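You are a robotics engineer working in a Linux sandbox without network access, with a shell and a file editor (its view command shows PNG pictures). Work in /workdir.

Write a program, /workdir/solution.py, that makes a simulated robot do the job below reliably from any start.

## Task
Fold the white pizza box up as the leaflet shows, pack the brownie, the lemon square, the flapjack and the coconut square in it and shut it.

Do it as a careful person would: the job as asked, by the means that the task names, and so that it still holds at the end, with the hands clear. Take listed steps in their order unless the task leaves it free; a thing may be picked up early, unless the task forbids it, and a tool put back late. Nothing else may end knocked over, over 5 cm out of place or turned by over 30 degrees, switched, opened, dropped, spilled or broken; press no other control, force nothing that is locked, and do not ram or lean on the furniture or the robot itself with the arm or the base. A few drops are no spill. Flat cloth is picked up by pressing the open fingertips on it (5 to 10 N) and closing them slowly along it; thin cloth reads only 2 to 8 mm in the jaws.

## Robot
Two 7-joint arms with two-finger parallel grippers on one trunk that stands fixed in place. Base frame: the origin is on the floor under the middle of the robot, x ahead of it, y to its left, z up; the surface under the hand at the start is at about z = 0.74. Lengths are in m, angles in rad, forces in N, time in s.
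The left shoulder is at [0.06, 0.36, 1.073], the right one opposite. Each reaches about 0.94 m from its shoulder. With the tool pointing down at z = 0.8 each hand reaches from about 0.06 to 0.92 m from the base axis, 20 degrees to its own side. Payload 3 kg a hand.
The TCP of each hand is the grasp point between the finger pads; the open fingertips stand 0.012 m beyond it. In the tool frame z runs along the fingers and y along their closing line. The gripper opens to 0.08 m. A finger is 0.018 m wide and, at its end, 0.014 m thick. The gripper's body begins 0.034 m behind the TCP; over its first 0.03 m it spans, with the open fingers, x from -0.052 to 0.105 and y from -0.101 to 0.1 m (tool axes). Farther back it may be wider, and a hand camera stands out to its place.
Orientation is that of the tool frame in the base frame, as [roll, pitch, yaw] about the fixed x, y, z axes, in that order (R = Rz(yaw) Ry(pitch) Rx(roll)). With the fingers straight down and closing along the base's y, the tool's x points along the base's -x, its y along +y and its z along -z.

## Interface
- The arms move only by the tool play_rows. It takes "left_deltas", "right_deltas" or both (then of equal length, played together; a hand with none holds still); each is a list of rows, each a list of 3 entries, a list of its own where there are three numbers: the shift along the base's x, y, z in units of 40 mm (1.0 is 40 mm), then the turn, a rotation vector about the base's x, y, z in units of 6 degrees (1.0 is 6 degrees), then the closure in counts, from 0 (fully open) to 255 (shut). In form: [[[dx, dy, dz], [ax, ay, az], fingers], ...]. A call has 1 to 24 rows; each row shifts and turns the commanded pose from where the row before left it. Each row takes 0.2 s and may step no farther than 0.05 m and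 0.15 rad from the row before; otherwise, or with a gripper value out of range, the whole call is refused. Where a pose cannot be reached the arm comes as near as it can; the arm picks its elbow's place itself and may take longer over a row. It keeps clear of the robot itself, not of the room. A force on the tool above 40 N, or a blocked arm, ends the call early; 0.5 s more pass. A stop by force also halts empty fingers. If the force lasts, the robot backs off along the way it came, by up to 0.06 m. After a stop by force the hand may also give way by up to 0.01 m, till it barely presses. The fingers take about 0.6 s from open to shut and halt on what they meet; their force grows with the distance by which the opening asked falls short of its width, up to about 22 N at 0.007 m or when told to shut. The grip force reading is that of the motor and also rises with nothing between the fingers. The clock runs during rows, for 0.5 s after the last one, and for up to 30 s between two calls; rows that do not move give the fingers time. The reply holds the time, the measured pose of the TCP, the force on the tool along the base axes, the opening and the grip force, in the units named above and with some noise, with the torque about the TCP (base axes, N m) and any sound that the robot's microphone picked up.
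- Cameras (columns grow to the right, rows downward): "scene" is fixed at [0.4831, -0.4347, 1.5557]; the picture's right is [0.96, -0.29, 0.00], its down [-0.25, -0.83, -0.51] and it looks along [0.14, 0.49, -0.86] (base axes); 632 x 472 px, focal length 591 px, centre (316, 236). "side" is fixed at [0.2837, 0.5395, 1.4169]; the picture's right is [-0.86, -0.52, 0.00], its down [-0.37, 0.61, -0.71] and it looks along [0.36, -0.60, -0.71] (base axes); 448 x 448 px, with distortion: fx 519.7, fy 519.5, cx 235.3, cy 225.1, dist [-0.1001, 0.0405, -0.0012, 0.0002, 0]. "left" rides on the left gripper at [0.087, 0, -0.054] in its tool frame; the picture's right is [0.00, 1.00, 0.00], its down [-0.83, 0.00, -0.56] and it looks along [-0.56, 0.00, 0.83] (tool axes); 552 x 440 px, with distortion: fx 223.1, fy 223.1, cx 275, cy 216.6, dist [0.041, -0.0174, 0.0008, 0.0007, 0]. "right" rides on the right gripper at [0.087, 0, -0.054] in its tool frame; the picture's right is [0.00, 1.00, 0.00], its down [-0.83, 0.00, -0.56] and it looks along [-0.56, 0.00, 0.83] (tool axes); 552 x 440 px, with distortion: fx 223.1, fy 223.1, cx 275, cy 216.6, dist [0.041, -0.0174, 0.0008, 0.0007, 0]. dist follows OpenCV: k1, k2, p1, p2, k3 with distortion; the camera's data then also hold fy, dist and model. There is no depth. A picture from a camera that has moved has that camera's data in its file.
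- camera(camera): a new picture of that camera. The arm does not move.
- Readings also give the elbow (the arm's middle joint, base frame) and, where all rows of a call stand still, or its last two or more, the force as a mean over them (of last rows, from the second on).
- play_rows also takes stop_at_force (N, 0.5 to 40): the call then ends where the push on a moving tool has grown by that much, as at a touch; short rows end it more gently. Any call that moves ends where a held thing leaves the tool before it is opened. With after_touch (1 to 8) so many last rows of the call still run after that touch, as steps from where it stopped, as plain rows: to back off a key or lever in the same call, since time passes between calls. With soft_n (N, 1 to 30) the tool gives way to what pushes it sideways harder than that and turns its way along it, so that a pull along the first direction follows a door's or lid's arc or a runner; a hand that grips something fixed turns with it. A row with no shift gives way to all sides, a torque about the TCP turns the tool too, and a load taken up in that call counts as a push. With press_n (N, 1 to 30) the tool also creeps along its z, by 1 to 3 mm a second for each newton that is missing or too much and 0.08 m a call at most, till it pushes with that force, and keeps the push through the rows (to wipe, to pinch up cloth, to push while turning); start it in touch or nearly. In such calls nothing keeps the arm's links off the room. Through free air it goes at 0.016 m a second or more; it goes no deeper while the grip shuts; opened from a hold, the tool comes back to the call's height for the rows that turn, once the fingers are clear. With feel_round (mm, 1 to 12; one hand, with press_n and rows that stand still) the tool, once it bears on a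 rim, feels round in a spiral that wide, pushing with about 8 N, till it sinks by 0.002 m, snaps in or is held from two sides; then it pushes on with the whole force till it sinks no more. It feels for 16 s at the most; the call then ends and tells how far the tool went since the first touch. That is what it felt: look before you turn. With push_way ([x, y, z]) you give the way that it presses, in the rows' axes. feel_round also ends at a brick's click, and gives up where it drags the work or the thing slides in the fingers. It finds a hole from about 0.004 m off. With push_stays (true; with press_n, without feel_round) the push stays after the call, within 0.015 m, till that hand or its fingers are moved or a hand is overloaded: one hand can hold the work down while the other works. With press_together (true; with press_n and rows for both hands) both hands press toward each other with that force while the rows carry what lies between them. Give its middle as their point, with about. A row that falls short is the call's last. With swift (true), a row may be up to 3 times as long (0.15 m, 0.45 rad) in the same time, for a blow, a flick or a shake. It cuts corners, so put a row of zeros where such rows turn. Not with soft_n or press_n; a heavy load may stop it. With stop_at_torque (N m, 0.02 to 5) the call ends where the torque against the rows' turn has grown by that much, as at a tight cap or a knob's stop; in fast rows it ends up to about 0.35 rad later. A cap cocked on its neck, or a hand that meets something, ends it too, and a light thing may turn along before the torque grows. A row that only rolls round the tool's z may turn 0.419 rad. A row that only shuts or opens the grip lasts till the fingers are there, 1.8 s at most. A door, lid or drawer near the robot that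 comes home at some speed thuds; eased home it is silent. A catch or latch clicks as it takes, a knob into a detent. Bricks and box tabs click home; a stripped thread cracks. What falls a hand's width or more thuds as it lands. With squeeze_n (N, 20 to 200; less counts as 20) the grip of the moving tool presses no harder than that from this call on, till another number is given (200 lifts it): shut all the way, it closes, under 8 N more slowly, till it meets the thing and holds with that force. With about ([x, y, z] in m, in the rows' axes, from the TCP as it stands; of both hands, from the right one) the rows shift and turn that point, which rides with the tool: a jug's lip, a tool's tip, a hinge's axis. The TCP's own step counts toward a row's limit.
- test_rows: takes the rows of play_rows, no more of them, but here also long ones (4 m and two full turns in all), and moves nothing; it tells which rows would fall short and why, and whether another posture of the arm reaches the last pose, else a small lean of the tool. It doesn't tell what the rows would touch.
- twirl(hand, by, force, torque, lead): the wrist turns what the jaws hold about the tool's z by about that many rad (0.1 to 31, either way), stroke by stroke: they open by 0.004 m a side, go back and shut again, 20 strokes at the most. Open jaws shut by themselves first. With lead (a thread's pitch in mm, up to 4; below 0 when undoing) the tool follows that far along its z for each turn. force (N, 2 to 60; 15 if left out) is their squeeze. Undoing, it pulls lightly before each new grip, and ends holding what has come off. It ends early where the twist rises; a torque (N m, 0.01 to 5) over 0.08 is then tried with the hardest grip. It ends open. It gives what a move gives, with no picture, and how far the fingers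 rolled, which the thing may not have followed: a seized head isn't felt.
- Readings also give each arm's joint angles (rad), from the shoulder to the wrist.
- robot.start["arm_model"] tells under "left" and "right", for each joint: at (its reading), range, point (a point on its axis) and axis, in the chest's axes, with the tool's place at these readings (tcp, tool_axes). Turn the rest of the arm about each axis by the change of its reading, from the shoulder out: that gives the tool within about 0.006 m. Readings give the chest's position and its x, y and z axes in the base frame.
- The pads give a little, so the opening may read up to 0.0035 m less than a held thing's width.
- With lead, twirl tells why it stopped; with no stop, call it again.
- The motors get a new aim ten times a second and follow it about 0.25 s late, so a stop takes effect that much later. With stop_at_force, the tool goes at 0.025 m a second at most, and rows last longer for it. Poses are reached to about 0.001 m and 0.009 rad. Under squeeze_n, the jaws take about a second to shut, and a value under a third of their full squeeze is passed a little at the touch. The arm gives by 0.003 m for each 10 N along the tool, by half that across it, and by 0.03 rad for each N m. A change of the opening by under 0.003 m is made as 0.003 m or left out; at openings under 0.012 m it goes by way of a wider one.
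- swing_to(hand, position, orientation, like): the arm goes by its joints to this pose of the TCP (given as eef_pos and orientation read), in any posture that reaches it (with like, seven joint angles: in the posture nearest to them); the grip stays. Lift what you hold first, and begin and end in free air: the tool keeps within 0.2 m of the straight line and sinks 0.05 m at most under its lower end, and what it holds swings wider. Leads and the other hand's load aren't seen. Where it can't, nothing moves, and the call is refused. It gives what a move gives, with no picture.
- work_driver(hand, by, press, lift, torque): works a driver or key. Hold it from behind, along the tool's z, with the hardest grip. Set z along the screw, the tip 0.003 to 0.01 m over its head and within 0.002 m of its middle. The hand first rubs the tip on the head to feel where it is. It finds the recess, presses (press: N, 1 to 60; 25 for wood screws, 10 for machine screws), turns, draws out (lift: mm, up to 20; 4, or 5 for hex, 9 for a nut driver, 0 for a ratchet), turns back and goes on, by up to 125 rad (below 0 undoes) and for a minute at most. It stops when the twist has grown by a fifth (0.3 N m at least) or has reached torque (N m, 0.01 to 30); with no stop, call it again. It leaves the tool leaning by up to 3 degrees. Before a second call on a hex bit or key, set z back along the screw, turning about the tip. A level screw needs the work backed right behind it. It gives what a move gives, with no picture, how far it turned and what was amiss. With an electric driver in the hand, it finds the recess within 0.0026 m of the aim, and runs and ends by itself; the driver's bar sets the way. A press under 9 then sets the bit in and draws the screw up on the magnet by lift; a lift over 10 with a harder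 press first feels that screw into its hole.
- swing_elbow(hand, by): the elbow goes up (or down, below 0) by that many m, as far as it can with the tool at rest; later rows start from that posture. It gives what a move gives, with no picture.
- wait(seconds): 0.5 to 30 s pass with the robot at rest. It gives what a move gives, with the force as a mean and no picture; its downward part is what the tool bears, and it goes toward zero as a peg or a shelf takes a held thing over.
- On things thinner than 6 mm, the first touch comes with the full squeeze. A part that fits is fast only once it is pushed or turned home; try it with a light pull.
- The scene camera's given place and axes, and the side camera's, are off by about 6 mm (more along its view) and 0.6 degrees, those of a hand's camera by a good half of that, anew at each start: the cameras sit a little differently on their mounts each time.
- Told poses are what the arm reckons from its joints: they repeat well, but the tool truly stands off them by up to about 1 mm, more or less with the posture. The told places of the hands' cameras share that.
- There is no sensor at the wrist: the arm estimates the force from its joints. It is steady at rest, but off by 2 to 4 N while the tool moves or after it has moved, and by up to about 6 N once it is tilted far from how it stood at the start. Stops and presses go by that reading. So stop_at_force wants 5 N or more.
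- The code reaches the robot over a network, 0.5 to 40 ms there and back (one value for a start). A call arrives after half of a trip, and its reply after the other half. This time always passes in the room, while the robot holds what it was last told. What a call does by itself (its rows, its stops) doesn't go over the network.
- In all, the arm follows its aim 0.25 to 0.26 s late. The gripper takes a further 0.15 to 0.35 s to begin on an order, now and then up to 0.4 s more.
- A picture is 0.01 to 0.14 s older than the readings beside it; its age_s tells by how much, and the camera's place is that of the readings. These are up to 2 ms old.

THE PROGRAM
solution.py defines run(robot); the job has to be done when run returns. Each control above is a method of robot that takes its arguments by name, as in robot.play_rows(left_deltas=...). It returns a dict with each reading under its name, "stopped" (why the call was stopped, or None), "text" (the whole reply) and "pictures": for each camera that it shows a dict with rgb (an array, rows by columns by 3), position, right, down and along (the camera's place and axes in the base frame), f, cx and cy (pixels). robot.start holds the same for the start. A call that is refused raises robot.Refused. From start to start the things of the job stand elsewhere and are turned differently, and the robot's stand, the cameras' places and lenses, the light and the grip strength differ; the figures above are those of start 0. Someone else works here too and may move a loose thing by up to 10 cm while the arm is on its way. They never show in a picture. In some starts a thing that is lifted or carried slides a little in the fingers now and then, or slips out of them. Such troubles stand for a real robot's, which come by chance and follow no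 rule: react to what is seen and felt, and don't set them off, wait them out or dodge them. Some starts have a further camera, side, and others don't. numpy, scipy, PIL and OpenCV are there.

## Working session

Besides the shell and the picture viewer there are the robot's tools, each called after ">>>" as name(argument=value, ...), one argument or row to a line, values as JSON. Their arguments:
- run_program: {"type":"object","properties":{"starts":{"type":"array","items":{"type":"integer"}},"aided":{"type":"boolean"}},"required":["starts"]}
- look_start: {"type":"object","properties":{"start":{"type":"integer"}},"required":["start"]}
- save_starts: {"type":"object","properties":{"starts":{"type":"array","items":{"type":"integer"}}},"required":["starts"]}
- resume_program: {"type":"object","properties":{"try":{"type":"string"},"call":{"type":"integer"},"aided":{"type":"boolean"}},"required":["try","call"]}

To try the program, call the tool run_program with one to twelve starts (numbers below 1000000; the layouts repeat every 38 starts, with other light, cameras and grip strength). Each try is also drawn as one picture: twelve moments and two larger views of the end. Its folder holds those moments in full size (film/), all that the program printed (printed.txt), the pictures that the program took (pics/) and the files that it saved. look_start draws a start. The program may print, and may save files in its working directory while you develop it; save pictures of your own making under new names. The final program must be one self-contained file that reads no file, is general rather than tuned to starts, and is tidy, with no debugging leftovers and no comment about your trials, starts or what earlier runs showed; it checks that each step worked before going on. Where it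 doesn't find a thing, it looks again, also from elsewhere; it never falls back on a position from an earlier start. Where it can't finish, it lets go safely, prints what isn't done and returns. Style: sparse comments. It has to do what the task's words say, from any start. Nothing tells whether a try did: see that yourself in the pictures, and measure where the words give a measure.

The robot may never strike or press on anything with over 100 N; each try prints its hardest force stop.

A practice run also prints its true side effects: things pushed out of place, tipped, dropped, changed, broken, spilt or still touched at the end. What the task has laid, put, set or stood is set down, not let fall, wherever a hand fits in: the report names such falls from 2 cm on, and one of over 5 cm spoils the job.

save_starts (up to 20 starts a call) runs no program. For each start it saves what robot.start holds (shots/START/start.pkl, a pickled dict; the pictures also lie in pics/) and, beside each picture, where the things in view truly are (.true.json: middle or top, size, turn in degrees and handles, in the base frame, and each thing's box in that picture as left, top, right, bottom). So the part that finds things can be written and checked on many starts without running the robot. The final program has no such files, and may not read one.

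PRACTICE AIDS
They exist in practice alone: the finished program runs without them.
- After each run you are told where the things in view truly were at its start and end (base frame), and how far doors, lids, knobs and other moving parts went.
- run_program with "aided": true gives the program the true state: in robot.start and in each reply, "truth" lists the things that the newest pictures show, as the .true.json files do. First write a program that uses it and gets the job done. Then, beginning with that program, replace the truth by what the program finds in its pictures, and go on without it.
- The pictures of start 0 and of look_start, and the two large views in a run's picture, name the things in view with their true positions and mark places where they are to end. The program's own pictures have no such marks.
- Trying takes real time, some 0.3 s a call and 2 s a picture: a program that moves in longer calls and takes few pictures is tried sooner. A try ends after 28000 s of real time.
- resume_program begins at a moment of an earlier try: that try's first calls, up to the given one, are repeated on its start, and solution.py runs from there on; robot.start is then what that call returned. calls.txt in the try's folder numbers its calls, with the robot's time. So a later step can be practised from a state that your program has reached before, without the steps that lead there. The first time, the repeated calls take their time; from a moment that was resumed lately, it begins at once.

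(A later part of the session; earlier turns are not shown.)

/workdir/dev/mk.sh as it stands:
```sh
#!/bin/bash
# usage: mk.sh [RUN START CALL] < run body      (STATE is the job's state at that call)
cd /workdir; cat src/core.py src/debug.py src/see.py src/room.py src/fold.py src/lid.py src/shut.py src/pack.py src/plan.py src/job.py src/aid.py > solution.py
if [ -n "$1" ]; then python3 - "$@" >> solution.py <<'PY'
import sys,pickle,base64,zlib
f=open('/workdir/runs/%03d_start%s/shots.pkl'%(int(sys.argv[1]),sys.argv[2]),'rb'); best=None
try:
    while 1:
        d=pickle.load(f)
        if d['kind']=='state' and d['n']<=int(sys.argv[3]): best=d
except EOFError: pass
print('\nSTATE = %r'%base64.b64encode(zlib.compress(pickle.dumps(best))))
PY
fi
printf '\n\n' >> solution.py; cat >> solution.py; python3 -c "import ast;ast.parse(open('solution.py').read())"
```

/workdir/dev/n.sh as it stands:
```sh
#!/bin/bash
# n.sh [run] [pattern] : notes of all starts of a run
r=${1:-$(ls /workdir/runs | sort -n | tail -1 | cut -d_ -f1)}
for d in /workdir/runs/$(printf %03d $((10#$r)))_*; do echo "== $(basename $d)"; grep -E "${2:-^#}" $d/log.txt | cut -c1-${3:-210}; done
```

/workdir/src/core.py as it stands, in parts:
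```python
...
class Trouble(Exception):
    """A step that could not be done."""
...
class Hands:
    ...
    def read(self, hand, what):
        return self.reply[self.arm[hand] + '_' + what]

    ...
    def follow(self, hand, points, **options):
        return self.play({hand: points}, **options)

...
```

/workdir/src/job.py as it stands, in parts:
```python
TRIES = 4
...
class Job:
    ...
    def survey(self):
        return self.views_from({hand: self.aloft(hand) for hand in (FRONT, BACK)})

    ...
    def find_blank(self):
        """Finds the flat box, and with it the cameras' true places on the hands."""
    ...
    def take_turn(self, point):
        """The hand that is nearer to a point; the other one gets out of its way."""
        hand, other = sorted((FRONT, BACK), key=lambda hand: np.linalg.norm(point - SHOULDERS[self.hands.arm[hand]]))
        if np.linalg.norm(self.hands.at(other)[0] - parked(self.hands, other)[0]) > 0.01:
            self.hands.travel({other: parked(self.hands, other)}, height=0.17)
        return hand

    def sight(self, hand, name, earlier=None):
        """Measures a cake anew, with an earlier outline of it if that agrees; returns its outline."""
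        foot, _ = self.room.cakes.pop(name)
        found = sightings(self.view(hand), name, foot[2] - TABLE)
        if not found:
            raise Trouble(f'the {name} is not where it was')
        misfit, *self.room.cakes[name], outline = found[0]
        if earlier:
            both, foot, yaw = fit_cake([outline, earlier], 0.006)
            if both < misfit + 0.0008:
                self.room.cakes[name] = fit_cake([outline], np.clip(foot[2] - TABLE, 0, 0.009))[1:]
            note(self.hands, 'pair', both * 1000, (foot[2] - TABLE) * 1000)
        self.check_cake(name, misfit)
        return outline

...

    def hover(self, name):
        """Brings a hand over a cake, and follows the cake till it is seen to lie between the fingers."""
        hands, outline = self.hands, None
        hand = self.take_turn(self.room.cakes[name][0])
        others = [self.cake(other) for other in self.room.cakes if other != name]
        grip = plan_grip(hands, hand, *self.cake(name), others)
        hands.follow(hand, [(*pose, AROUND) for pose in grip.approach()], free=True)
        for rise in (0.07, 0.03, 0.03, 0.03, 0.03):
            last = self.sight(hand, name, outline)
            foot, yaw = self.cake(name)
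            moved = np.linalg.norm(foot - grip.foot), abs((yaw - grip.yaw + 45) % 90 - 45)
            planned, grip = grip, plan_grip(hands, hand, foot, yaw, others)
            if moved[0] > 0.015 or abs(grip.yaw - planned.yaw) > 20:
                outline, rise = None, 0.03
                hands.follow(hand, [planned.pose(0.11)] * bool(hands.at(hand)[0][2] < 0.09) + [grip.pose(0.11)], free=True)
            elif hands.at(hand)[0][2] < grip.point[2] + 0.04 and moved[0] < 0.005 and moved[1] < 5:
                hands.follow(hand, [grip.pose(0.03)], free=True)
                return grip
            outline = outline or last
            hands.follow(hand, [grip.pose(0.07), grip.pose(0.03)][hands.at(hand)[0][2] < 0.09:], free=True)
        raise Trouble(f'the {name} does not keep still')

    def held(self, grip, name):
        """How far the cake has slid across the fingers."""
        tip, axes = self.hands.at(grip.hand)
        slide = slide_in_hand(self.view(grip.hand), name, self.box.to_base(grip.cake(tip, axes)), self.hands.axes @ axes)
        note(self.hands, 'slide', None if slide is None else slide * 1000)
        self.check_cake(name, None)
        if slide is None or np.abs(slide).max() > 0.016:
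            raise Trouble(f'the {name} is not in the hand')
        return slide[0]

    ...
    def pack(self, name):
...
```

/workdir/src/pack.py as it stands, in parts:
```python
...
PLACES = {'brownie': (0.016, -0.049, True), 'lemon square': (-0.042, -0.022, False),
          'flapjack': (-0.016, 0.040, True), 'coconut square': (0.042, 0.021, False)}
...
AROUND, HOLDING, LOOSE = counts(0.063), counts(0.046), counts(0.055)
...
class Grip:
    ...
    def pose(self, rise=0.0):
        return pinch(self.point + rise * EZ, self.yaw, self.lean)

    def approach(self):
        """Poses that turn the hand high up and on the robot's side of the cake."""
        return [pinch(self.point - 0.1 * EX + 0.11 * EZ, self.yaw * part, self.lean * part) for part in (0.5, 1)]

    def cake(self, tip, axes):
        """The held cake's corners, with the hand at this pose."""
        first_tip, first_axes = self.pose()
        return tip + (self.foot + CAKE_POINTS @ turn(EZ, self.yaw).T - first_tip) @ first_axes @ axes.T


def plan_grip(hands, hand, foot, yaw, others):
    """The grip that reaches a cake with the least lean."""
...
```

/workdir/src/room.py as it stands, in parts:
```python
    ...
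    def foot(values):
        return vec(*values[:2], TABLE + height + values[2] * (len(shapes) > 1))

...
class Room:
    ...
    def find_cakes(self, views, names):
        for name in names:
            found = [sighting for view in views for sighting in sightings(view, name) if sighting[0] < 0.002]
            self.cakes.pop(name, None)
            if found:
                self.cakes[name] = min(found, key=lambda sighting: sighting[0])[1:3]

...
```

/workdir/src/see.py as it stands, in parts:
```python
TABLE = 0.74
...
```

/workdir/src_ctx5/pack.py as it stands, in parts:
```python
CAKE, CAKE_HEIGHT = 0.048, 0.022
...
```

>>> run_program(
  starts=[2,14,28,45,50,67],
  aided=true,
)

```text
start 2: the program ran to its end; ended at 23 s after 27 calls; force stops 0; side effects: none; picture: runs/069_start2/film.png
truly, at the start (base frame, m): white pizza box middle [0.686, 0.015, 0.741], turned -168.0 degrees; brownie middle [0.896, 0.128, 0.759], turned -95.0 degrees; white pizza box inside top [0.687, 0.013, 0.743], turned -168.0 degrees; lemon square middle [0.89, 0.046, 0.759], turned -92.0 degrees; flapjack middle [0.885, -0.036, 0.759], turned -97.0 degrees; coconut square middle [0.879, -0.118, 0.759], turned -93.0 degrees; blue lolly stick middle [0.663, 0.327, 0.797], turned -90.0 degrees; white pizza box inner wall middle [0.653, 0.177, 0.741], turned to 0.0 degrees (shut 90.0, open 0.0); white pizza box right front ear middle [0.561, 0.104, 0.741], turned to -0.0 degrees (shut 90.0, open 0.0); white pizza box wall top middle [0.659, 0.15, 0.741], turned to -0.0 degrees (shut 90.0, open 0.0); purple lolly stick middle [0.738, 0.327, 0.797], turned -90.0 degrees; white pizza box front wall middle [0.664, 0.123, 0.741], turned to -0.0 degrees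 (shut 90.0, open 0.0); orange lolly stick middle [0.663, 0.403, 0.797], turned -90.0 degrees; white pizza box right back ear middle [0.605, -0.114, 0.741], turned to 0.0 degrees (shut 90.0, open 0.0); white pizza box right lid wing middle [0.637, -0.219, 0.741], turned to 0.0 degrees (shut 90.0, open 0.0); stick holder middle [0.738, 0.365, 0.769], turned -90.0 degrees
truly, at the end (base frame, m): white pizza box middle [0.686, 0.015, 0.741], turned -168.0 degrees; brownie middle [0.896, 0.128, 0.759], turned -95.0 degrees; white pizza box inside top [0.687, 0.013, 0.743], turned -168.0 degrees; lemon square middle [0.89, 0.046, 0.759], turned -92.0 degrees; flapjack middle [0.885, -0.036, 0.759], turned -97.0 degrees; coconut square middle [0.879, -0.118, 0.759], turned -93.0 degrees; white pizza box left front ear middle [0.767, 0.146, 0.741], turned to -0.0 degrees (shut 90.0, open 0.0); white pizza box left side middle [0.79, 0.036, 0.741], turned to 0.0 degrees (shut 90.0, open 0.0); white pizza box front wall middle [0.664, 0.123, 0.741], turned to -0.0 degrees (shut 90.0, open 0.0); narrow platter middle [0.888, 0.005, 0.744], turned -94.0 degrees; white pizza box wall top middle [0.659, 0.15, 0.741], turned to -0.0 degrees (shut 90.0, open 0.0); white pizza box inner wall middle [0.653, 0.177, 0.741], turned to 0.0 degrees (shut 90.0, open 0.0); white pizza box left back ear middle [0.812, -0.072, 0.741], turned to 0.0 degrees (shut 90.0, open 0.0); green lolly stick middle [0.813, 0.327, 0.797], turned -90.0 degrees; purple lolly stick middle [0.738, 0.327, 0.797], turned -90.0 degrees; white pizza box back wall middle [0.709, -0.094, 0.741], turned to -0.0 degrees (shut 90.0, open 0.0)
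truly, parts that move: white pizza box inner wall turns from 90 (shut) to 0 (open) degrees: 0 at the start, 0 to 0 on the way, 0 at the end; white pizza box right front ear turns from 90 (shut) to 0 (open) degrees: -0 at the start, -0 to -0 on the way, -0 at the end; white pizza box wall top turns from 90 (shut) to 0 (open) degrees: -0 at the start, -0 to -0 on the way, -0 at the end; white pizza box front wall turns from 90 (shut) to 0 (open) degrees: -0 at the start, -0 to -0 on the way, -0 at the end; white pizza box right back ear turns from 90 (shut) to 0 (open) degrees: 0 at the start, 0 to 0 on the way, 0 at the end; white pizza box right lid wing turns from 90 (shut) to 0 (open) degrees: 0 at the start, 0 to 0 on the way, 0 at the end; white pizza box lid flap turns from 90 (shut) to 0 (open) degrees: 0 at the start, 0 to 0 on the way, 0 at the end; white pizza box lid turns from 90 (shut) to 0 (open) degrees: 0 at the start, 0 to 0 on the way, 0 at the end
TypeError: slice indices must be integers or None or have an __index__ method

start 14: the program ran to its end; ended at 21 s after 20 calls; force stops 0; side effects: none; picture: runs/069_start14/film.png
truly, at the start (base frame, m): white pizza box middle [0.621, -0.019, 0.742], turned 168.0 degrees; brownie middle [0.787, 0.015, 0.761], turned 87.0 degrees; white pizza box inside top [0.62, -0.02, 0.743], turned 168.0 degrees; lemon square middle [0.789, 0.097, 0.761], turned 91.0 degrees; flapjack middle [0.791, 0.179, 0.761], turned 85.0 degrees; coconut square middle [0.793, 0.261, 0.761], turned 89.0 degrees; purple lolly stick middle [0.638, 0.377, 0.797], turned -90.0 degrees; blue lolly stick middle [0.563, 0.377, 0.797], turned -90.0 degrees; white pizza box back wall middle [0.597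, -0.127, 0.742], turned to -0.0 degrees (shut 90.0, open 0.0); white pizza box left back ear middle [0.7, -0.149, 0.742], turned to 0.0 degrees (shut 90.0, open 0.0); green lolly stick middle [0.713, 0.377, 0.797], turned -90.0 degrees; white pizza box lid middle [0.574, -0.23, 0.742], turned to 0.0 degrees (shut 90.0, open 0.0); yellow lolly stick middle [0.638, 0.453, 0.797], turned -90.0 degrees; orange lolly stick middle [0.563, 0.453, 0.797], turned -90.0 degrees; white pizza box left lid wing middle [0.667, -0.253, 0.742], turned to -0.0 degrees (shut 90.0, open 0.0); white pizza box right back ear middle [0.494, -0.104, 0.742], turned to 0.0 degrees (shut 90.0, open 0.0)
truly, at the end (base frame, m): white pizza box middle [0.621, -0.019, 0.742], turned 168.0 degrees; brownie middle [0.787, 0.015, 0.761], turned 87.0 degrees; white pizza box inside top [0.62, -0.02, 0.743], turned 168.0 degrees; lemon square middle [0.789, 0.097, 0.761], turned 91.0 degrees; flapjack middle [0.791, 0.179, 0.761], turned 85.0 degrees; coconut square middle [0.793, 0.261, 0.761], turned 89.0 degrees; white pizza box left front ear middle [0.748, 0.069, 0.742], turned to -0.1 degrees (shut 90.0, open 0.0); white pizza box front wall middle [0.644, 0.09, 0.742], turned to -0.0 degrees (shut 90.0, open 0.0); white pizza box left side middle [0.724, -0.041, 0.742], turned to -0.2 degrees (shut 90.0, open 0.0); white pizza box wall top middle [0.65, 0.116, 0.742], turned to -0.0 degrees (shut 90.0, open 0.0); white pizza box inner wall middle [0.656, 0.143, 0.742], turned to -0.0 degrees (shut 90.0, open 0.0); narrow platter middle [0.789, 0.138, 0.746], turned 89.0 degrees; white pizza box right front ear middle [0.542, 0.114, 0.742], turned to 0.0 degrees (shut 90.0, open 0.0); white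 pizza box right side middle [0.517, 0.004, 0.742], turned to 0.0 degrees (shut 90.0, open 0.0); white pizza box left back ear middle [0.7, -0.149, 0.742], turned to 0.0 degrees (shut 90.0, open 0.0); white pizza box back wall middle [0.597, -0.127, 0.742], turned to -0.0 degrees (shut 90.0, open 0.0)
truly, parts that move: white pizza box back wall turns from 90 (shut) to 0 (open) degrees: -0 at the start, -0 to -0 on the way, -0 at the end; white pizza box left back ear turns from 90 (shut) to 0 (open) degrees: 0 at the start, 0 to 0 on the way, 0 at the end; white pizza box lid turns from 90 (shut) to 0 (open) degrees: 0 at the start, 0 to 0 on the way, 0 at the end; white pizza box left lid wing turns from 90 (shut) to 0 (open) degrees: -0 at the start, -0 to -0 on the way, -0 at the end; white pizza box right back ear turns from 90 (shut) to 0 (open) degrees: 0 at the start, 0 to 0 on the way, 0 at the end; white pizza box lid flap turns from 90 (shut) to 0 (open) degrees: -0 at the start, -0 to -0 on the way, -0 at the end; white pizza box front wall turns from 90 (shut) to 0 (open) degrees: -0 at the start, -0 to -0 on the way, -0 at the end; white pizza box wall top turns from 90 (shut) to 0 (open) degrees: -0 at the start, -0 to -0 on the way, -0 at the end
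TypeError: slice indices must be integers or None or have an __index__ method

start 28: the program ran to its end; ended at 19 s after 19 calls; force stops 0; side effects: none; picture: runs/069_start28/film.png
truly, at the start (base frame, m): white pizza box middle [0.6, -0.016, 0.742], turned -6.0 degrees; brownie middle [0.791, 0.114, 0.759], turned -93.0 degrees; white pizza box inside top [0.601, -0.015, 0.743], turned -6.0 degrees; lemon square middle [0.789, 0.032, 0.759], turned -89.0 degrees; flapjack middle [0.787, -0.05, 0.759], turned -95.0 degrees; coconut square middle [0.785, -0.132, 0.759], turned -91.0 degrees; purple lolly stick middle [0.638, 0.327, 0.797], turned -90.0 degrees; blue lolly stick middle [0.563, 0.327, 0.797], turned -90.0 degrees; green lolly stick middle [0.713, 0.327, 0.797], turned -90.0 degrees; yellow lolly stick middle [0.638, 0.403, 0.797], turned -90.0 degrees; orange lolly stick middle [0.563, 0.403, 0.797], turned -90.0 degrees; stick holder middle [0.638, 0.365, 0.769], turned -90.0 degrees; red lolly stick middle [0.713, 0.403, 0.797], turned -90.0 degrees; white pizza box lid middle [0.625, 0.199, 0.744], turned to 1.1 degrees (shut 90.0, open 0.0); white pizza box lid flap middle [0.636, 0.299, 0.748], turned to 0.0 degrees (shut 90.0, open 0.0); white pizza box left lid wing middle [0.53, 0.212, 0.745], turned to -0.0 degrees (shut 90.0, open 0.0)
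truly, at the end (base frame, m): white pizza box middle [0.6, -0.016, 0.742], turned -6.0 degrees; brownie middle [0.791, 0.114, 0.759], turned -93.0 degrees; white pizza box inside top [0.601, -0.015, 0.743], turned -6.0 degrees; lemon square middle [0.789, 0.032, 0.759], turned -89.0 degrees; flapjack middle [0.787, -0.05, 0.759], turned -95.0 degrees; coconut square middle [0.785, -0.132, 0.759], turned -91.0 degrees; white pizza box right back ear middle [0.718, 0.082, 0.742], turned to 0.0 degrees (shut 90.0, open 0.0); white pizza box right lid wing middle [0.72, 0.191, 0.745], turned to -0.0 degrees (shut 90.0, open 0.0); white pizza box back wall middle [0.613, 0.094, 0.742], turned to 0.6 degrees (shut 90.0, open 0.0); white pizza box lid middle [0.625, 0.199, 0.744], turned to 1.1 degrees (shut 90.0, open 0.0); white pizza box right side middle [0.705, -0.028, 0.742], turned to -0.0 degrees (shut 90.0, open 0.0); narrow platter middle [0.788, -0.009, 0.744], turned -91.0 degrees; green lolly stick middle [0.713, 0.327, 0.797], turned -90.0 degrees; white pizza box lid flap middle [0.636, 0.299, 0.748], turned to 0.0 degrees (shut 90.0, open 0.0); white pizza box left lid wing middle [0.53, 0.212, 0.745], turned to -0.0 degrees (shut 90.0, open 0.0); white pizza box left back ear middle [0.508, 0.105, 0.742], turned to -0.0 degrees (shut 90.0, open 0.0)
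truly, parts that move: white pizza box lid turns from 90 (shut) to 0 (open) degrees: 1.1 at the start, 1.1 to 1.1 on the way, 1.1 at the end; white pizza box lid flap turns from 90 (shut) to 0 (open) degrees: 0 at the start, 0 to 0 on the way, 0 at the end; white pizza box left lid wing turns from 90 (shut) to 0 (open) degrees: -0 at the start, -0 to -0 on the way, -0 at the end; white pizza box front wall turns from 90 (shut) to 0 (open) degrees: 0.3 at the start, 0.3 to 0.3 on the way, 0.3 at the end; white pizza box wall top turns from 90 (shut) to 0 (open) degrees: 0.1 at the start, 0.1 to 0.1 on the way, 0.1 at the end; white pizza box inner wall turns from 90 (shut) to 0 (open) degrees: 0.1 at the start, 0.1 to 0.1 on the way, 0.1 at the end; white pizza box right lid wing turns from 90 (shut) to 0 (open) degrees: -0 at the start, -0 to -0 on the way, -0 at the end; white pizza box back wall turns from 90 (shut) to 0 (open) degrees: 0.6 at the start, 0.6 to 0.6 on the way, 0.6 at the end
TypeError: slice indices must be integers or None or have an __index__ method

start 45: the program ran to its end; ended at 18 s after 17 calls; force stops 0; side effects: none; picture: runs/069_start45/film.png
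truly, at the start (base frame, m): white pizza box middle [0.578, 0.056, 0.741], turned -175.0 degrees; brownie middle [0.794, 0.142, 0.759], turned -94.0 degrees; white pizza box inside top [0.579, 0.055, 0.743], turned -175.0 degrees; lemon square middle [0.791, 0.061, 0.759], turned -90.0 degrees; flapjack middle [0.788, -0.021, 0.759], turned -95.0 degrees; coconut square middle [0.785, -0.103, 0.759], turned -91.0 degrees; blue lolly stick middle [0.563, 0.327, 0.797], turned -90.0 degrees; purple lolly stick middle [0.638, 0.327, 0.797], turned -90.0 degrees; orange lolly stick middle [0.563, 0.403, 0.797], turned -90.0 degrees; yellow lolly stick middle [0.638, 0.403, 0.797], turned -90.0 degrees; white pizza box inner wall middle [0.563, 0.221, 0.741], turned to 0.0 degrees (shut 90.0, open 0.0); green lolly stick middle [0.713, 0.327, 0.797], turned -90.0 degrees; stick holder middle [0.638, 0.365, 0.769], turned -90.0 degrees; white pizza box wall top middle [0.566, 0.194, 0.741], turned to -0.0 degrees (shut 90.0, open 0.0); white pizza box lid flap middle [0.607, -0.26, 0.741], turned to 0.0 degrees (shut 90.0, open 0.0); white pizza box front wall middle [0.568, 0.167, 0.741], turned to -0.0 degrees (shut 90.0, open 0.0)
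truly, at the end (base frame, m): white pizza box middle [0.578, 0.056, 0.741], turned -175.0 degrees; brownie middle [0.794, 0.142, 0.759], turned -94.0 degrees; white pizza box inside top [0.579, 0.055, 0.743], turned -175.0 degrees; lemon square middle [0.791, 0.061, 0.759], turned -90.0 degrees; flapjack middle [0.788, -0.021, 0.759], turned -95.0 degrees; coconut square middle [0.785, -0.103, 0.759], turned -91.0 degrees; white pizza box left front ear middle [0.673, 0.178, 0.741], turned to -0.0 degrees (shut 90.0, open 0.0); white pizza box left side middle [0.684, 0.066, 0.741], turned to 0.0 degrees (shut 90.0, open 0.0); white pizza box front wall middle [0.568, 0.167, 0.741], turned to -0.0 degrees (shut 90.0, open 0.0); white pizza box wall top middle [0.566, 0.194, 0.741], turned to -0.0 degrees (shut 90.0, open 0.0); narrow platter middle [0.79, 0.02, 0.744], turned -92.0 degrees; green lolly stick middle [0.713, 0.327, 0.797], turned -90.0 degrees; white pizza box inner wall middle [0.563, 0.221, 0.741], turned to 0.0 degrees (shut 90.0, open 0.0); white pizza box left back ear middle [0.693, -0.044, 0.741], turned to 0.0 degrees (shut 90.0, open 0.0); blue lolly stick middle [0.563, 0.327, 0.797], turned -90.0 degrees; white pizza box back wall middle [0.588, -0.054, 0.741], turned to -0.0 degrees (shut 90.0, open 0.0)
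truly, parts that move: white pizza box inner wall turns from 90 (shut) to 0 (open) degrees: 0 at the start, 0 to 0 on the way, 0 at the end; white pizza box wall top turns from 90 (shut) to 0 (open) degrees: -0 at the start, -0 to -0 on the way, -0 at the end; white pizza box lid flap turns from 90 (shut) to 0 (open) degrees: 0 at the start, 0 to 0 on the way, 0 at the end; white pizza box front wall turns from 90 (shut) to 0 (open) degrees: -0 at the start, -0 to -0 on the way, -0 at the end; white pizza box lid turns from 90 (shut) to 0 (open) degrees: 0 at the start, 0 to 0 on the way, 0 at the end; white pizza box back wall turns from 90 (shut) to 0 (open) degrees: -0 at the start, -0 to -0 on the way, -0 at the end; white pizza box right lid wing turns from 90 (shut) to 0 (open) degrees: 0 at the start, 0 to 0 on the way, 0 at the end; white pizza box left lid wing turns from 90 (shut) to 0 (open) degrees: 0 at the start, 0 to 0 on the way, 0 at the end
TypeError: slice indices must be integers or None or have an __index__ method

start 50: the program ran to its end; ended at 19 s after 21 calls; force stops 0; side effects: none; picture: runs/069_start50/film.png
truly, at the start (base frame, m): white pizza box middle [0.67, 0.044, 0.741], turned 174.0 degrees; brownie middle [0.841, 0.038, 0.759], turned -94.0 degrees; white pizza box inside top [0.669, 0.042, 0.743], turned 174.0 degrees; lemon square middle [0.838, -0.044, 0.759], turned -90.0 degrees; flapjack middle [0.835, -0.125, 0.759], turned -95.0 degrees; coconut square middle [0.832, -0.207, 0.759], turned -92.0 degrees; blue lolly stick middle [0.613, 0.277, 0.797], turned -90.0 degrees; orange lolly stick middle [0.613, 0.353, 0.797], turned -90.0 degrees; purple lolly stick middle [0.688, 0.277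, 0.797], turned -90.0 degrees; yellow lolly stick middle [0.688, 0.353, 0.797], turned -90.0 degrees; white pizza box right front ear middle [0.577, 0.167, 0.741], turned to -0.0 degrees (shut 90.0, open 0.0); stick holder middle [0.688, 0.315, 0.769], turned -90.0 degrees; green lolly stick middle [0.763, 0.277, 0.797], turned -90.0 degrees; white pizza box inner wall middle [0.687, 0.208, 0.741], turned to 0.0 degrees (shut 90.0, open 0.0); white pizza box wall top middle [0.684, 0.181, 0.741], turned to -0.0 degrees (shut 90.0, open 0.0); white pizza box front wall middle [0.681, 0.154, 0.741], turned to -0.0 degrees (shut 90.0, open 0.0)
truly, at the end (base frame, m): white pizza box middle [0.67, 0.044, 0.741], turned 174.0 degrees; brownie middle [0.841, 0.038, 0.759], turned -94.0 degrees; white pizza box inside top [0.669, 0.042, 0.743], turned 174.0 degrees; lemon square middle [0.838, -0.044, 0.759], turned -90.0 degrees; flapjack middle [0.835, -0.125, 0.759], turned -95.0 degrees; coconut square middle [0.832, -0.207, 0.759], turned -92.0 degrees; white pizza box left side middle [0.775, 0.033, 0.741], turned to 0.0 degrees (shut 90.0, open 0.0); white pizza box left front ear middle [0.787, 0.144, 0.741], turned to -0.0 degrees (shut 90.0, open 0.0); white pizza box front wall middle [0.681, 0.154, 0.741], turned to -0.0 degrees (shut 90.0, open 0.0); white pizza box left back ear middle [0.763, -0.077, 0.741], turned to 0.0 degrees (shut 90.0, open 0.0); white pizza box back wall middle [0.658, -0.066, 0.741], turned to -0.0 degrees (shut 90.0, open 0.0); white pizza box wall top middle [0.684, 0.181, 0.741], turned to -0.0 degrees (shut 90.0, open 0.0); narrow platter middle [0.836, -0.085, 0.744], turned -92.0 degrees; white pizza box inner wall middle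 [0.687, 0.208, 0.741], turned to 0.0 degrees (shut 90.0, open 0.0); white pizza box right side middle [0.565, 0.055, 0.741], turned to 0.0 degrees (shut 90.0, open 0.0); green lolly stick middle [0.763, 0.277, 0.797], turned -90.0 degrees
truly, parts that move: white pizza box right front ear turns from 90 (shut) to 0 (open) degrees: -0 at the start, -0 to -0 on the way, -0 at the end; white pizza box inner wall turns from 90 (shut) to 0 (open) degrees: 0 at the start, 0 to 0 on the way, 0 at the end; white pizza box wall top turns from 90 (shut) to 0 (open) degrees: -0 at the start, -0 to -0 on the way, -0 at the end; white pizza box front wall turns from 90 (shut) to 0 (open) degrees: -0 at the start, -0 to -0 on the way, -0 at the end; white pizza box lid flap turns from 90 (shut) to 0 (open) degrees: 0 at the start, 0 to 0 on the way, 0 at the end; white pizza box lid turns from 90 (shut) to 0 (open) degrees: 0 at the start, 0 to 0 on the way, 0 at the end; white pizza box right lid wing turns from 90 (shut) to 0 (open) degrees: 0 at the start, 0 to 0 on the way, 0 at the end; white pizza box back wall turns from 90 (shut) to 0 (open) degrees: -0 at the start, -0 to -0 on the way, -0 at the end
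TypeError: slice indices must be integers or None or have an __index__ method

start 67: the program ran to its end; ended at 19 s after 17 calls; force stops 0; side effects: none; picture: runs/069_start67/film.png
truly, at the start (base frame, m): white pizza box middle [0.607, 0.028, 0.741], turned 179.0 degrees; brownie middle [0.798, 0.125, 0.759], turned -93.0 degrees; white pizza box inside top [0.607, 0.026, 0.743], turned 179.0 degrees; lemon square middle [0.795, 0.043, 0.759], turned -90.0 degrees; flapjack middle [0.793, -0.039, 0.759], turned -95.0 degrees; coconut square middle [0.79, -0.121, 0.759], turned -91.0 degrees; white pizza box left lid wing middle [0.698, -0.194, 0.741], turned to 0.0 degrees (shut 90.0, open 0.0); white pizza box lid middle [0.602, -0.189, 0.741], turned to 0.0 degrees (shut 90.0, open 0.0); blue lolly stick middle [0.563, 0.377, 0.797], turned -90.0 degrees; white pizza box lid flap middle [0.6, -0.29, 0.741], turned to 0.0 degrees (shut 90.0, open 0.0); white pizza box back wall middle [0.604, -0.083, 0.741], turned to -0.0 degrees (shut 90.0, open 0.0); white pizza box left back ear middle [0.71, -0.085, 0.741], turned to 0.0 degrees (shut 90.0, open 0.0); white pizza box right lid wing middle [0.507, -0.19, 0.741], turned to 0.0 degrees (shut 90.0, open 0.0); purple lolly stick middle [0.638, 0.377, 0.797], turned -90.0 degrees; white pizza box right front ear middle [0.503, 0.142, 0.741], turned to -0.0 degrees (shut 90.0, open 0.0); white pizza box inner wall middle [0.61, 0.193, 0.741], turned to 0.0 degrees (shut 90.0, open 0.0)
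truly, at the end (base frame, m): white pizza box middle [0.607, 0.028, 0.741], turned 179.0 degrees; brownie middle [0.798, 0.125, 0.759], turned -93.0 degrees; white pizza box inside top [0.607, 0.026, 0.743], turned 179.0 degrees; lemon square middle [0.795, 0.043, 0.759], turned -90.0 degrees; flapjack middle [0.793, -0.039, 0.759], turned -95.0 degrees; coconut square middle [0.79, -0.121, 0.759], turned -91.0 degrees; white pizza box left front ear middle [0.714, 0.138, 0.741], turned to -0.0 degrees (shut 90.0, open 0.0); white pizza box front wall middle [0.609, 0.138, 0.741], turned to -0.0 degrees (shut 90.0, open 0.0); white pizza box wall top middle [0.609, 0.166, 0.741], turned to -0.0 degrees (shut 90.0, open 0.0); white pizza box left side middle [0.712, 0.025, 0.741], turned to 0.0 degrees (shut 90.0, open 0.0); white pizza box inner wall middle [0.61, 0.193, 0.741], turned to 0.0 degrees (shut 90.0, open 0.0); narrow platter middle [0.794, 0.002, 0.744], turned -92.0 degrees; white pizza box right front ear middle [0.503, 0.142, 0.741], turned to -0.0 degrees (shut 90.0, open 0.0); white pizza box left back ear middle [0.71, -0.085, 0.741], turned to 0.0 degrees (shut 90.0, open 0.0); green lolly stick middle [0.713, 0.377, 0.797], turned -90.0 degrees; white pizza box right side middle [0.501, 0.03, 0.741], turned to 0.0 degrees (shut 90.0, open 0.0)
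truly, parts that move: white pizza box left lid wing turns from 90 (shut) to 0 (open) degrees: 0 at the start, 0 to 0 on the way, 0 at the end; white pizza box lid turns from 90 (shut) to 0 (open) degrees: 0 at the start, 0 to 0 on the way, 0 at the end; white pizza box lid flap turns from 90 (shut) to 0 (open) degrees: 0 at the start, 0 to 0 on the way, 0 at the end; white pizza box back wall turns from 90 (shut) to 0 (open) degrees: -0 at the start, -0 to -0 on the way, -0 at the end; white pizza box left back ear turns from 90 (shut) to 0 (open) degrees: 0 at the start, 0 to 0 on the way, 0 at the end; white pizza box right lid wing turns from 90 (shut) to 0 (open) degrees: 0 at the start, 0 to 0 on the way, 0 at the end; white pizza box right front ear turns from 90 (shut) to 0 (open) degrees: -0 at the start, -0 to -0 on the way, -0 at the end; white pizza box inner wall turns from 90 (shut) to 0 (open) degrees: 0 at the start, 0 to 0 on the way, 0 at the end
TypeError: slice indices must be integers or None or have an __index__ method
```

```bash
cd /workdir && dev/n.sh "" '^# .*(CAKE|slide|grip|EXC|TROUBLE|pair)' 150 | sed -E 's/ +/ /g; s/box\[.*//; s/\[ /[/g; s/ \]/]/g; s/([0-9])\.[0-9]{3,}/\1/g' | head -150
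```

```text
== 069_start14
# 18 CAKE brown at [155.3 68.5 21.] tilt 3 err [5.2 -0.5 -4.] 0 misfit 0.5
# EXC [('1629', 'run'), ('1529', 'pack'), ('1511', 'move_cake'), ('1497', 'hover')] TypeError: slice indices must be integers or None or have an __ind
== 069_start2
# 21 CAKE brown at [227.8 68.1 19.] tilt 0 err [-0.6 -0.8 -2.] 0 misfit 0.7
# EXC [('1629', 'run'), ('1529', 'pack'), ('1511', 'move_cake'), ('1497', 'hover')] TypeError: slice indices must be integers or None or have an __ind
== 069_start28
# 18 CAKE brown at [174.5 -150.5 19.] tilt 0 err [-0.6 -0.4 -2.] 0 misfit 0.8
# EXC [('1629', 'run'), ('1529', 'pack'), ('1511', 'move_cake'), ('1497', 'hover')] TypeError: slice indices must be integers or None or have an __ind
== 069_start45
# 16 CAKE brown at [222.5 66. 19.] tilt 0 err [3. 1. -2.] 2 misfit 0.7
# EXC [('1629', 'run'), ('1529', 'pack'), ('1511', 'move_cake'), ('1497', 'hover')] TypeError: slice indices must be integers or None or have an __ind
== 069_start50
# 18 CAKE brown at [170.3 12.9 19.] tilt 0 err [1.5 0. -2.] 0 misfit 0.7
# EXC [('1629', 'run'), ('1529', 'pack'), ('1511', 'move_cake'), ('1497', 'hover')] TypeError: slice indices must be integers or None or have an __ind
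== 069_start67
# 16 CAKE brown at [189.2 102.1 19.] tilt 0 err [3.7 -2.3 -2.] 0 misfit 0.7
# EXC [('1629', 'run'), ('1529', 'pack'), ('1511', 'move_cake'), ('1497', 'hover')] TypeError: slice indices must be integers or None or have an __ind
```

```bash
cd /workdir && python3 - <<'EOF'
s=open('/workdir/src/job.py').read()
a=s.index("    def hover(self"); b=s.index("    def held(self")
s=s[:a]+'''    def hover(self, name):
        """Brings a hand over a cake, and follows the cake till it is seen to lie right under the fingers."""
        hands, others = self.hands, [self.cake(other) for other in self.room.cakes if other != name]
        for _ in range(TRIES):
            hand = self.take_turn(self.room.cakes[name][0])
            first = plan_grip(hands, hand, *self.cake(name), others)
            hands.follow(hand, [(*pose, AROUND) for pose in first.approach()], free=True)
            outline = self.sight(hand, name)
            second = plan_grip(hands, hand, *self.cake(name), others)
            if second.near(first, 0.03):
                hands.follow(hand, [second.pose(0.07), second.pose(0.03)], free=True)
                self.sight(hand, name, outline)
                grip = plan_grip(hands, hand, *self.cake(name), others)
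                if grip.near(second, 0.012):
                    hands.follow(hand, [grip.pose(0.03)], free=True)
                    return grip
                hands.follow(hand, [second.pose(0.11)])
        raise Trouble(f'the {name} does not keep still')

'''+s[b:]
s=s.replace("np.clip(foot[2] - TABLE, 0, 0.009)","np.clip(foot[2] - TABLE, 0, 0.011)")
open('/workdir/src/job.py','w').write(s)
s=open('/workdir/src/pack.py').read()
s=s.replace('''    def approach(self):''','''    def near(self, other, distance):
        return np.linalg.norm(self.foot - other.foot) < distance and abs(self.yaw - other.yaw) < 15

    def approach(self):''')
open('/workdir/src/pack.py','w').write(s)
EOF
cat > dev/c.sh <<'EOF'
#!/bin/bash
/workdir/dev/n.sh "$1" "${2:-^# .*(CAKE|slide|grip|EXC|TROUBLE|pair)}" 200 | sed -E 's/ +/ /g; s/box\[.*//; s/\[ /[/g; s/ \]/]/g; s/([0-9]\.[0-9])[0-9]{2,}/\1/g'
EOF
chmod +x dev/c.sh
cat > /tmp/p1.py <<'EOF'
@guarded
def run(j):
    j.find_blank()
    j.room.find_cakes(j.survey(), j.unpacked)
    for name in PLACES: j.pack(name)
EOF
dev/mk.sh < /tmp/p1.py
```

```text
(no output)
```

>>> run_program(
  starts=[45],
  aided=true,
)

```text
start 45: the program ran to its end; ended at 93 s after 90 calls; force stops 0; side effects: none; picture: runs/070_start45/film.png
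truly, at the start (base frame, m): white pizza box middle [0.578, 0.056, 0.741], turned -175.0 degrees; brownie middle [0.794, 0.142, 0.759], turned -94.0 degrees; white pizza box inside top [0.579, 0.055, 0.743], turned -175.0 degrees; lemon square middle [0.791, 0.061, 0.759], turned -90.0 degrees; flapjack middle [0.788, -0.021, 0.759], turned -95.0 degrees; coconut square middle [0.785, -0.103, 0.759], turned -91.0 degrees; blue lolly stick middle [0.563, 0.327, 0.797], turned -90.0 degrees; purple lolly stick middle [0.638, 0.327, 0.797], turned -90.0 degrees; orange lolly stick middle [0.563, 0.403, 0.797], turned -90.0 degrees; yellow lolly stick middle [0.638, 0.403, 0.797], turned -90.0 degrees; white pizza box inner wall middle [0.563, 0.221, 0.741], turned to 0.0 degrees (shut 90.0, open 0.0); green lolly stick middle [0.713, 0.327, 0.797], turned -90.0 degrees; stick holder middle [0.638, 0.365, 0.769], turned -90.0 degrees; white pizza box wall top middle [0.566, 0.194, 0.741], turned to -0.0 degrees (shut 90.0, open 0.0); white pizza box lid flap middle [0.607, -0.26, 0.741], turned to 0.0 degrees (shut 90.0, open 0.0); white pizza box front wall middle [0.568, 0.167, 0.741], turned to -0.0 degrees (shut 90.0, open 0.0)
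truly, at the end (base frame, m): white pizza box middle [0.579, 0.056, 0.741], turned -175.0 degrees; brownie middle [0.599, 0.01, 0.754], turned -175.0 degrees; white pizza box inside top [0.579, 0.055, 0.743], turned -175.0 degrees; lemon square middle [0.535, 0.03, 0.754], turned -85.0 degrees; flapjack middle [0.559, 0.093, 0.754], turned 5.0 degrees; coconut square middle [0.616, 0.08, 0.754], turned -85.0 degrees; white pizza box left side middle [0.684, 0.066, 0.742], turned to 0.0 degrees (shut 90.0, open 0.0); white pizza box front wall middle [0.568, 0.167, 0.742], turned to 0.0 degrees (shut 90.0, open 0.0); white pizza box left front ear middle [0.673, 0.178, 0.742], turned to 0.0 degrees (shut 90.0, open 0.0); white pizza box wall top middle [0.566, 0.194, 0.742], turned to -0.0 degrees (shut 90.0, open 0.0); white pizza box back wall middle [0.589, -0.054, 0.741], turned to 0.0 degrees (shut 90.0, open 0.0); white pizza box left back ear middle [0.694, -0.044, 0.742], turned to 0.0 degrees (shut 90.0, open 0.0); white pizza box right side middle [0.473, 0.047, 0.742], turned to 0.0 degrees (shut 90.0, open 0.0); white pizza box inner wall middle [0.564, 0.221, 0.742], turned to -0.0 degrees (shut 90.0, open 0.0); white pizza box right front ear middle [0.463, 0.159, 0.742], turned to -0.0 degrees (shut 90.0, open 0.0); narrow platter middle [0.79, 0.02, 0.744], turned -92.0 degrees
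truly, parts that move: white pizza box inner wall turns from 90 (shut) to 0 (open) degrees: 0 at the start, 0 to 0 on the way, -0 at the end; white pizza box wall top turns from 90 (shut) to 0 (open) degrees: -0 at the start, -0 to -0 on the way, -0 at the end; white pizza box lid flap turns from 90 (shut) to 0 (open) degrees: 0 at the start, 0 to 0 on the way, 0 at the end; white pizza box front wall turns from 90 (shut) to 0 (open) degrees: -0 at the start, -0 to -0 on the way, 0 at the end; white pizza box lid turns from 90 (shut) to 0 (open) degrees: 0 at the start, 0 to 0 on the way, -0 at the end; white pizza box back wall turns from 90 (shut) to 0 (open) degrees: -0 at the start, -0 to -0 on the way, 0 at the end; white pizza box right lid wing turns from 90 (shut) to 0 (open) degrees: 0 at the start, 0 to 0 on the way, 0 at the end; white pizza box left lid wing turns from 90 (shut) to 0 (open) degrees: 0 at the start, 0 to 0 on the way, 0 at the end
```

```bash
cd /workdir && dev/c.sh
```

```text
== 070_start45
# 17 CAKE brown at [222.5 66.2 19.] tilt 0 err [3. -0. -2.] 1 misfit 0.6
# 20 pair 0.5 10.1 
# 20 CAKE brown at [222.5 66.2 19.] tilt 0 err [0.3 0.5 2.2] 0 misfit 1.5
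# 22 grip brownie front hand -9 0 
# 26 slide [-1.5 2.5] 
# 26 CAKE brown at [221.5 66.3 30.] tilt 0 hand [222.7 67.3 28.6]
# 28 slide [-1.2 4.4] 
# 28 CAKE brown at [16.4 -48.9 66.] tilt 0 hand [16.6 -49.1 65.4]
# 32 CAKE brown at [16.5 -47.9 14.] tilt 0 err [-0.1 -0.1 0.] 0 misfit 0.7
# 35 CAKE lemon at [212.3 -14.2 19.] tilt 0 err [5.1 -0.1 -2.] 0 misfit 0.9
# 38 pair 0.5 10.2 
# 38 CAKE lemon at [212.3 -14.2 19.] tilt 0 err [-0.4 0. 2.3] 0 misfit 1.0
# 40 grip lemon square front hand -5 0 
# 44 slide [-2.3 0.4] 
# 44 CAKE lemon at [213.2 -15.3 31.] tilt 0 hand [212.1 -14.2 29.1]
# 46 slide [-3.8 4.1] 
# 46 CAKE lemon at [-42.5 -22.6 66.] tilt 0 hand [-42.7 -21.4 66.1]
# 50 CAKE lemon at [-45.5 -22.3 14.] tilt 0 err [2.8 -0.7 0.] -1 misfit 2.0
# 55 CAKE flapj at [202. -95.6 19.] tilt 0 err [4.2 -0.7 -2.] 1 misfit 0.4
# 59 pair 0.3 8.9 
# 59 CAKE flapj at [202. -95.6 19.] tilt 0 err [0.1 -0.8 1.] 0 misfit 0.9
# 62 grip flapjack back hand -10 5 
# 66 slide [-1.9 1.5] 
# 66 CAKE flapj at [202.9 -96.7 30.] tilt 0 hand [202.2 -96.9 27.6]
# 68 slide [-2.7 3.4] 
# 68 CAKE flapj at [-15.8 40.3 70.] tilt 5 hand [-16.2 40.4 68.3]
# 72 CAKE flapj at [-16. 38.3 14.] tilt 0 err [-1.3 -0.7 0.] 1 misfit 0.5
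# 75 CAKE cocon at [191.7 -177.1 19.] tilt 0 err [4.7 -1.3 -2.] 0 misfit 0.8
# 78 pair 0.3 10.0 
# 78 CAKE cocon at [191.7 -177.1 19.] tilt 0 err [-0.1 -0.7 2.1] -1 misfit 1.2
# 80 grip coconut square back hand -7 0 
# 84 slide [-1.4 3.] 
# 84 CAKE cocon at [190.5 -179. 29.] tilt 0 hand [191.6 -178.4 28.3]
# 86 slide [-2.6 4.9] 
# 86 CAKE cocon at [42.6 20. 66.] tilt 0 hand [42.8 19.6 66.2]
# 90 CAKE cocon at [39.7 20.3 14.] tilt 0 err [0.9 -0.5 0.] 0 misfit 0.4
```

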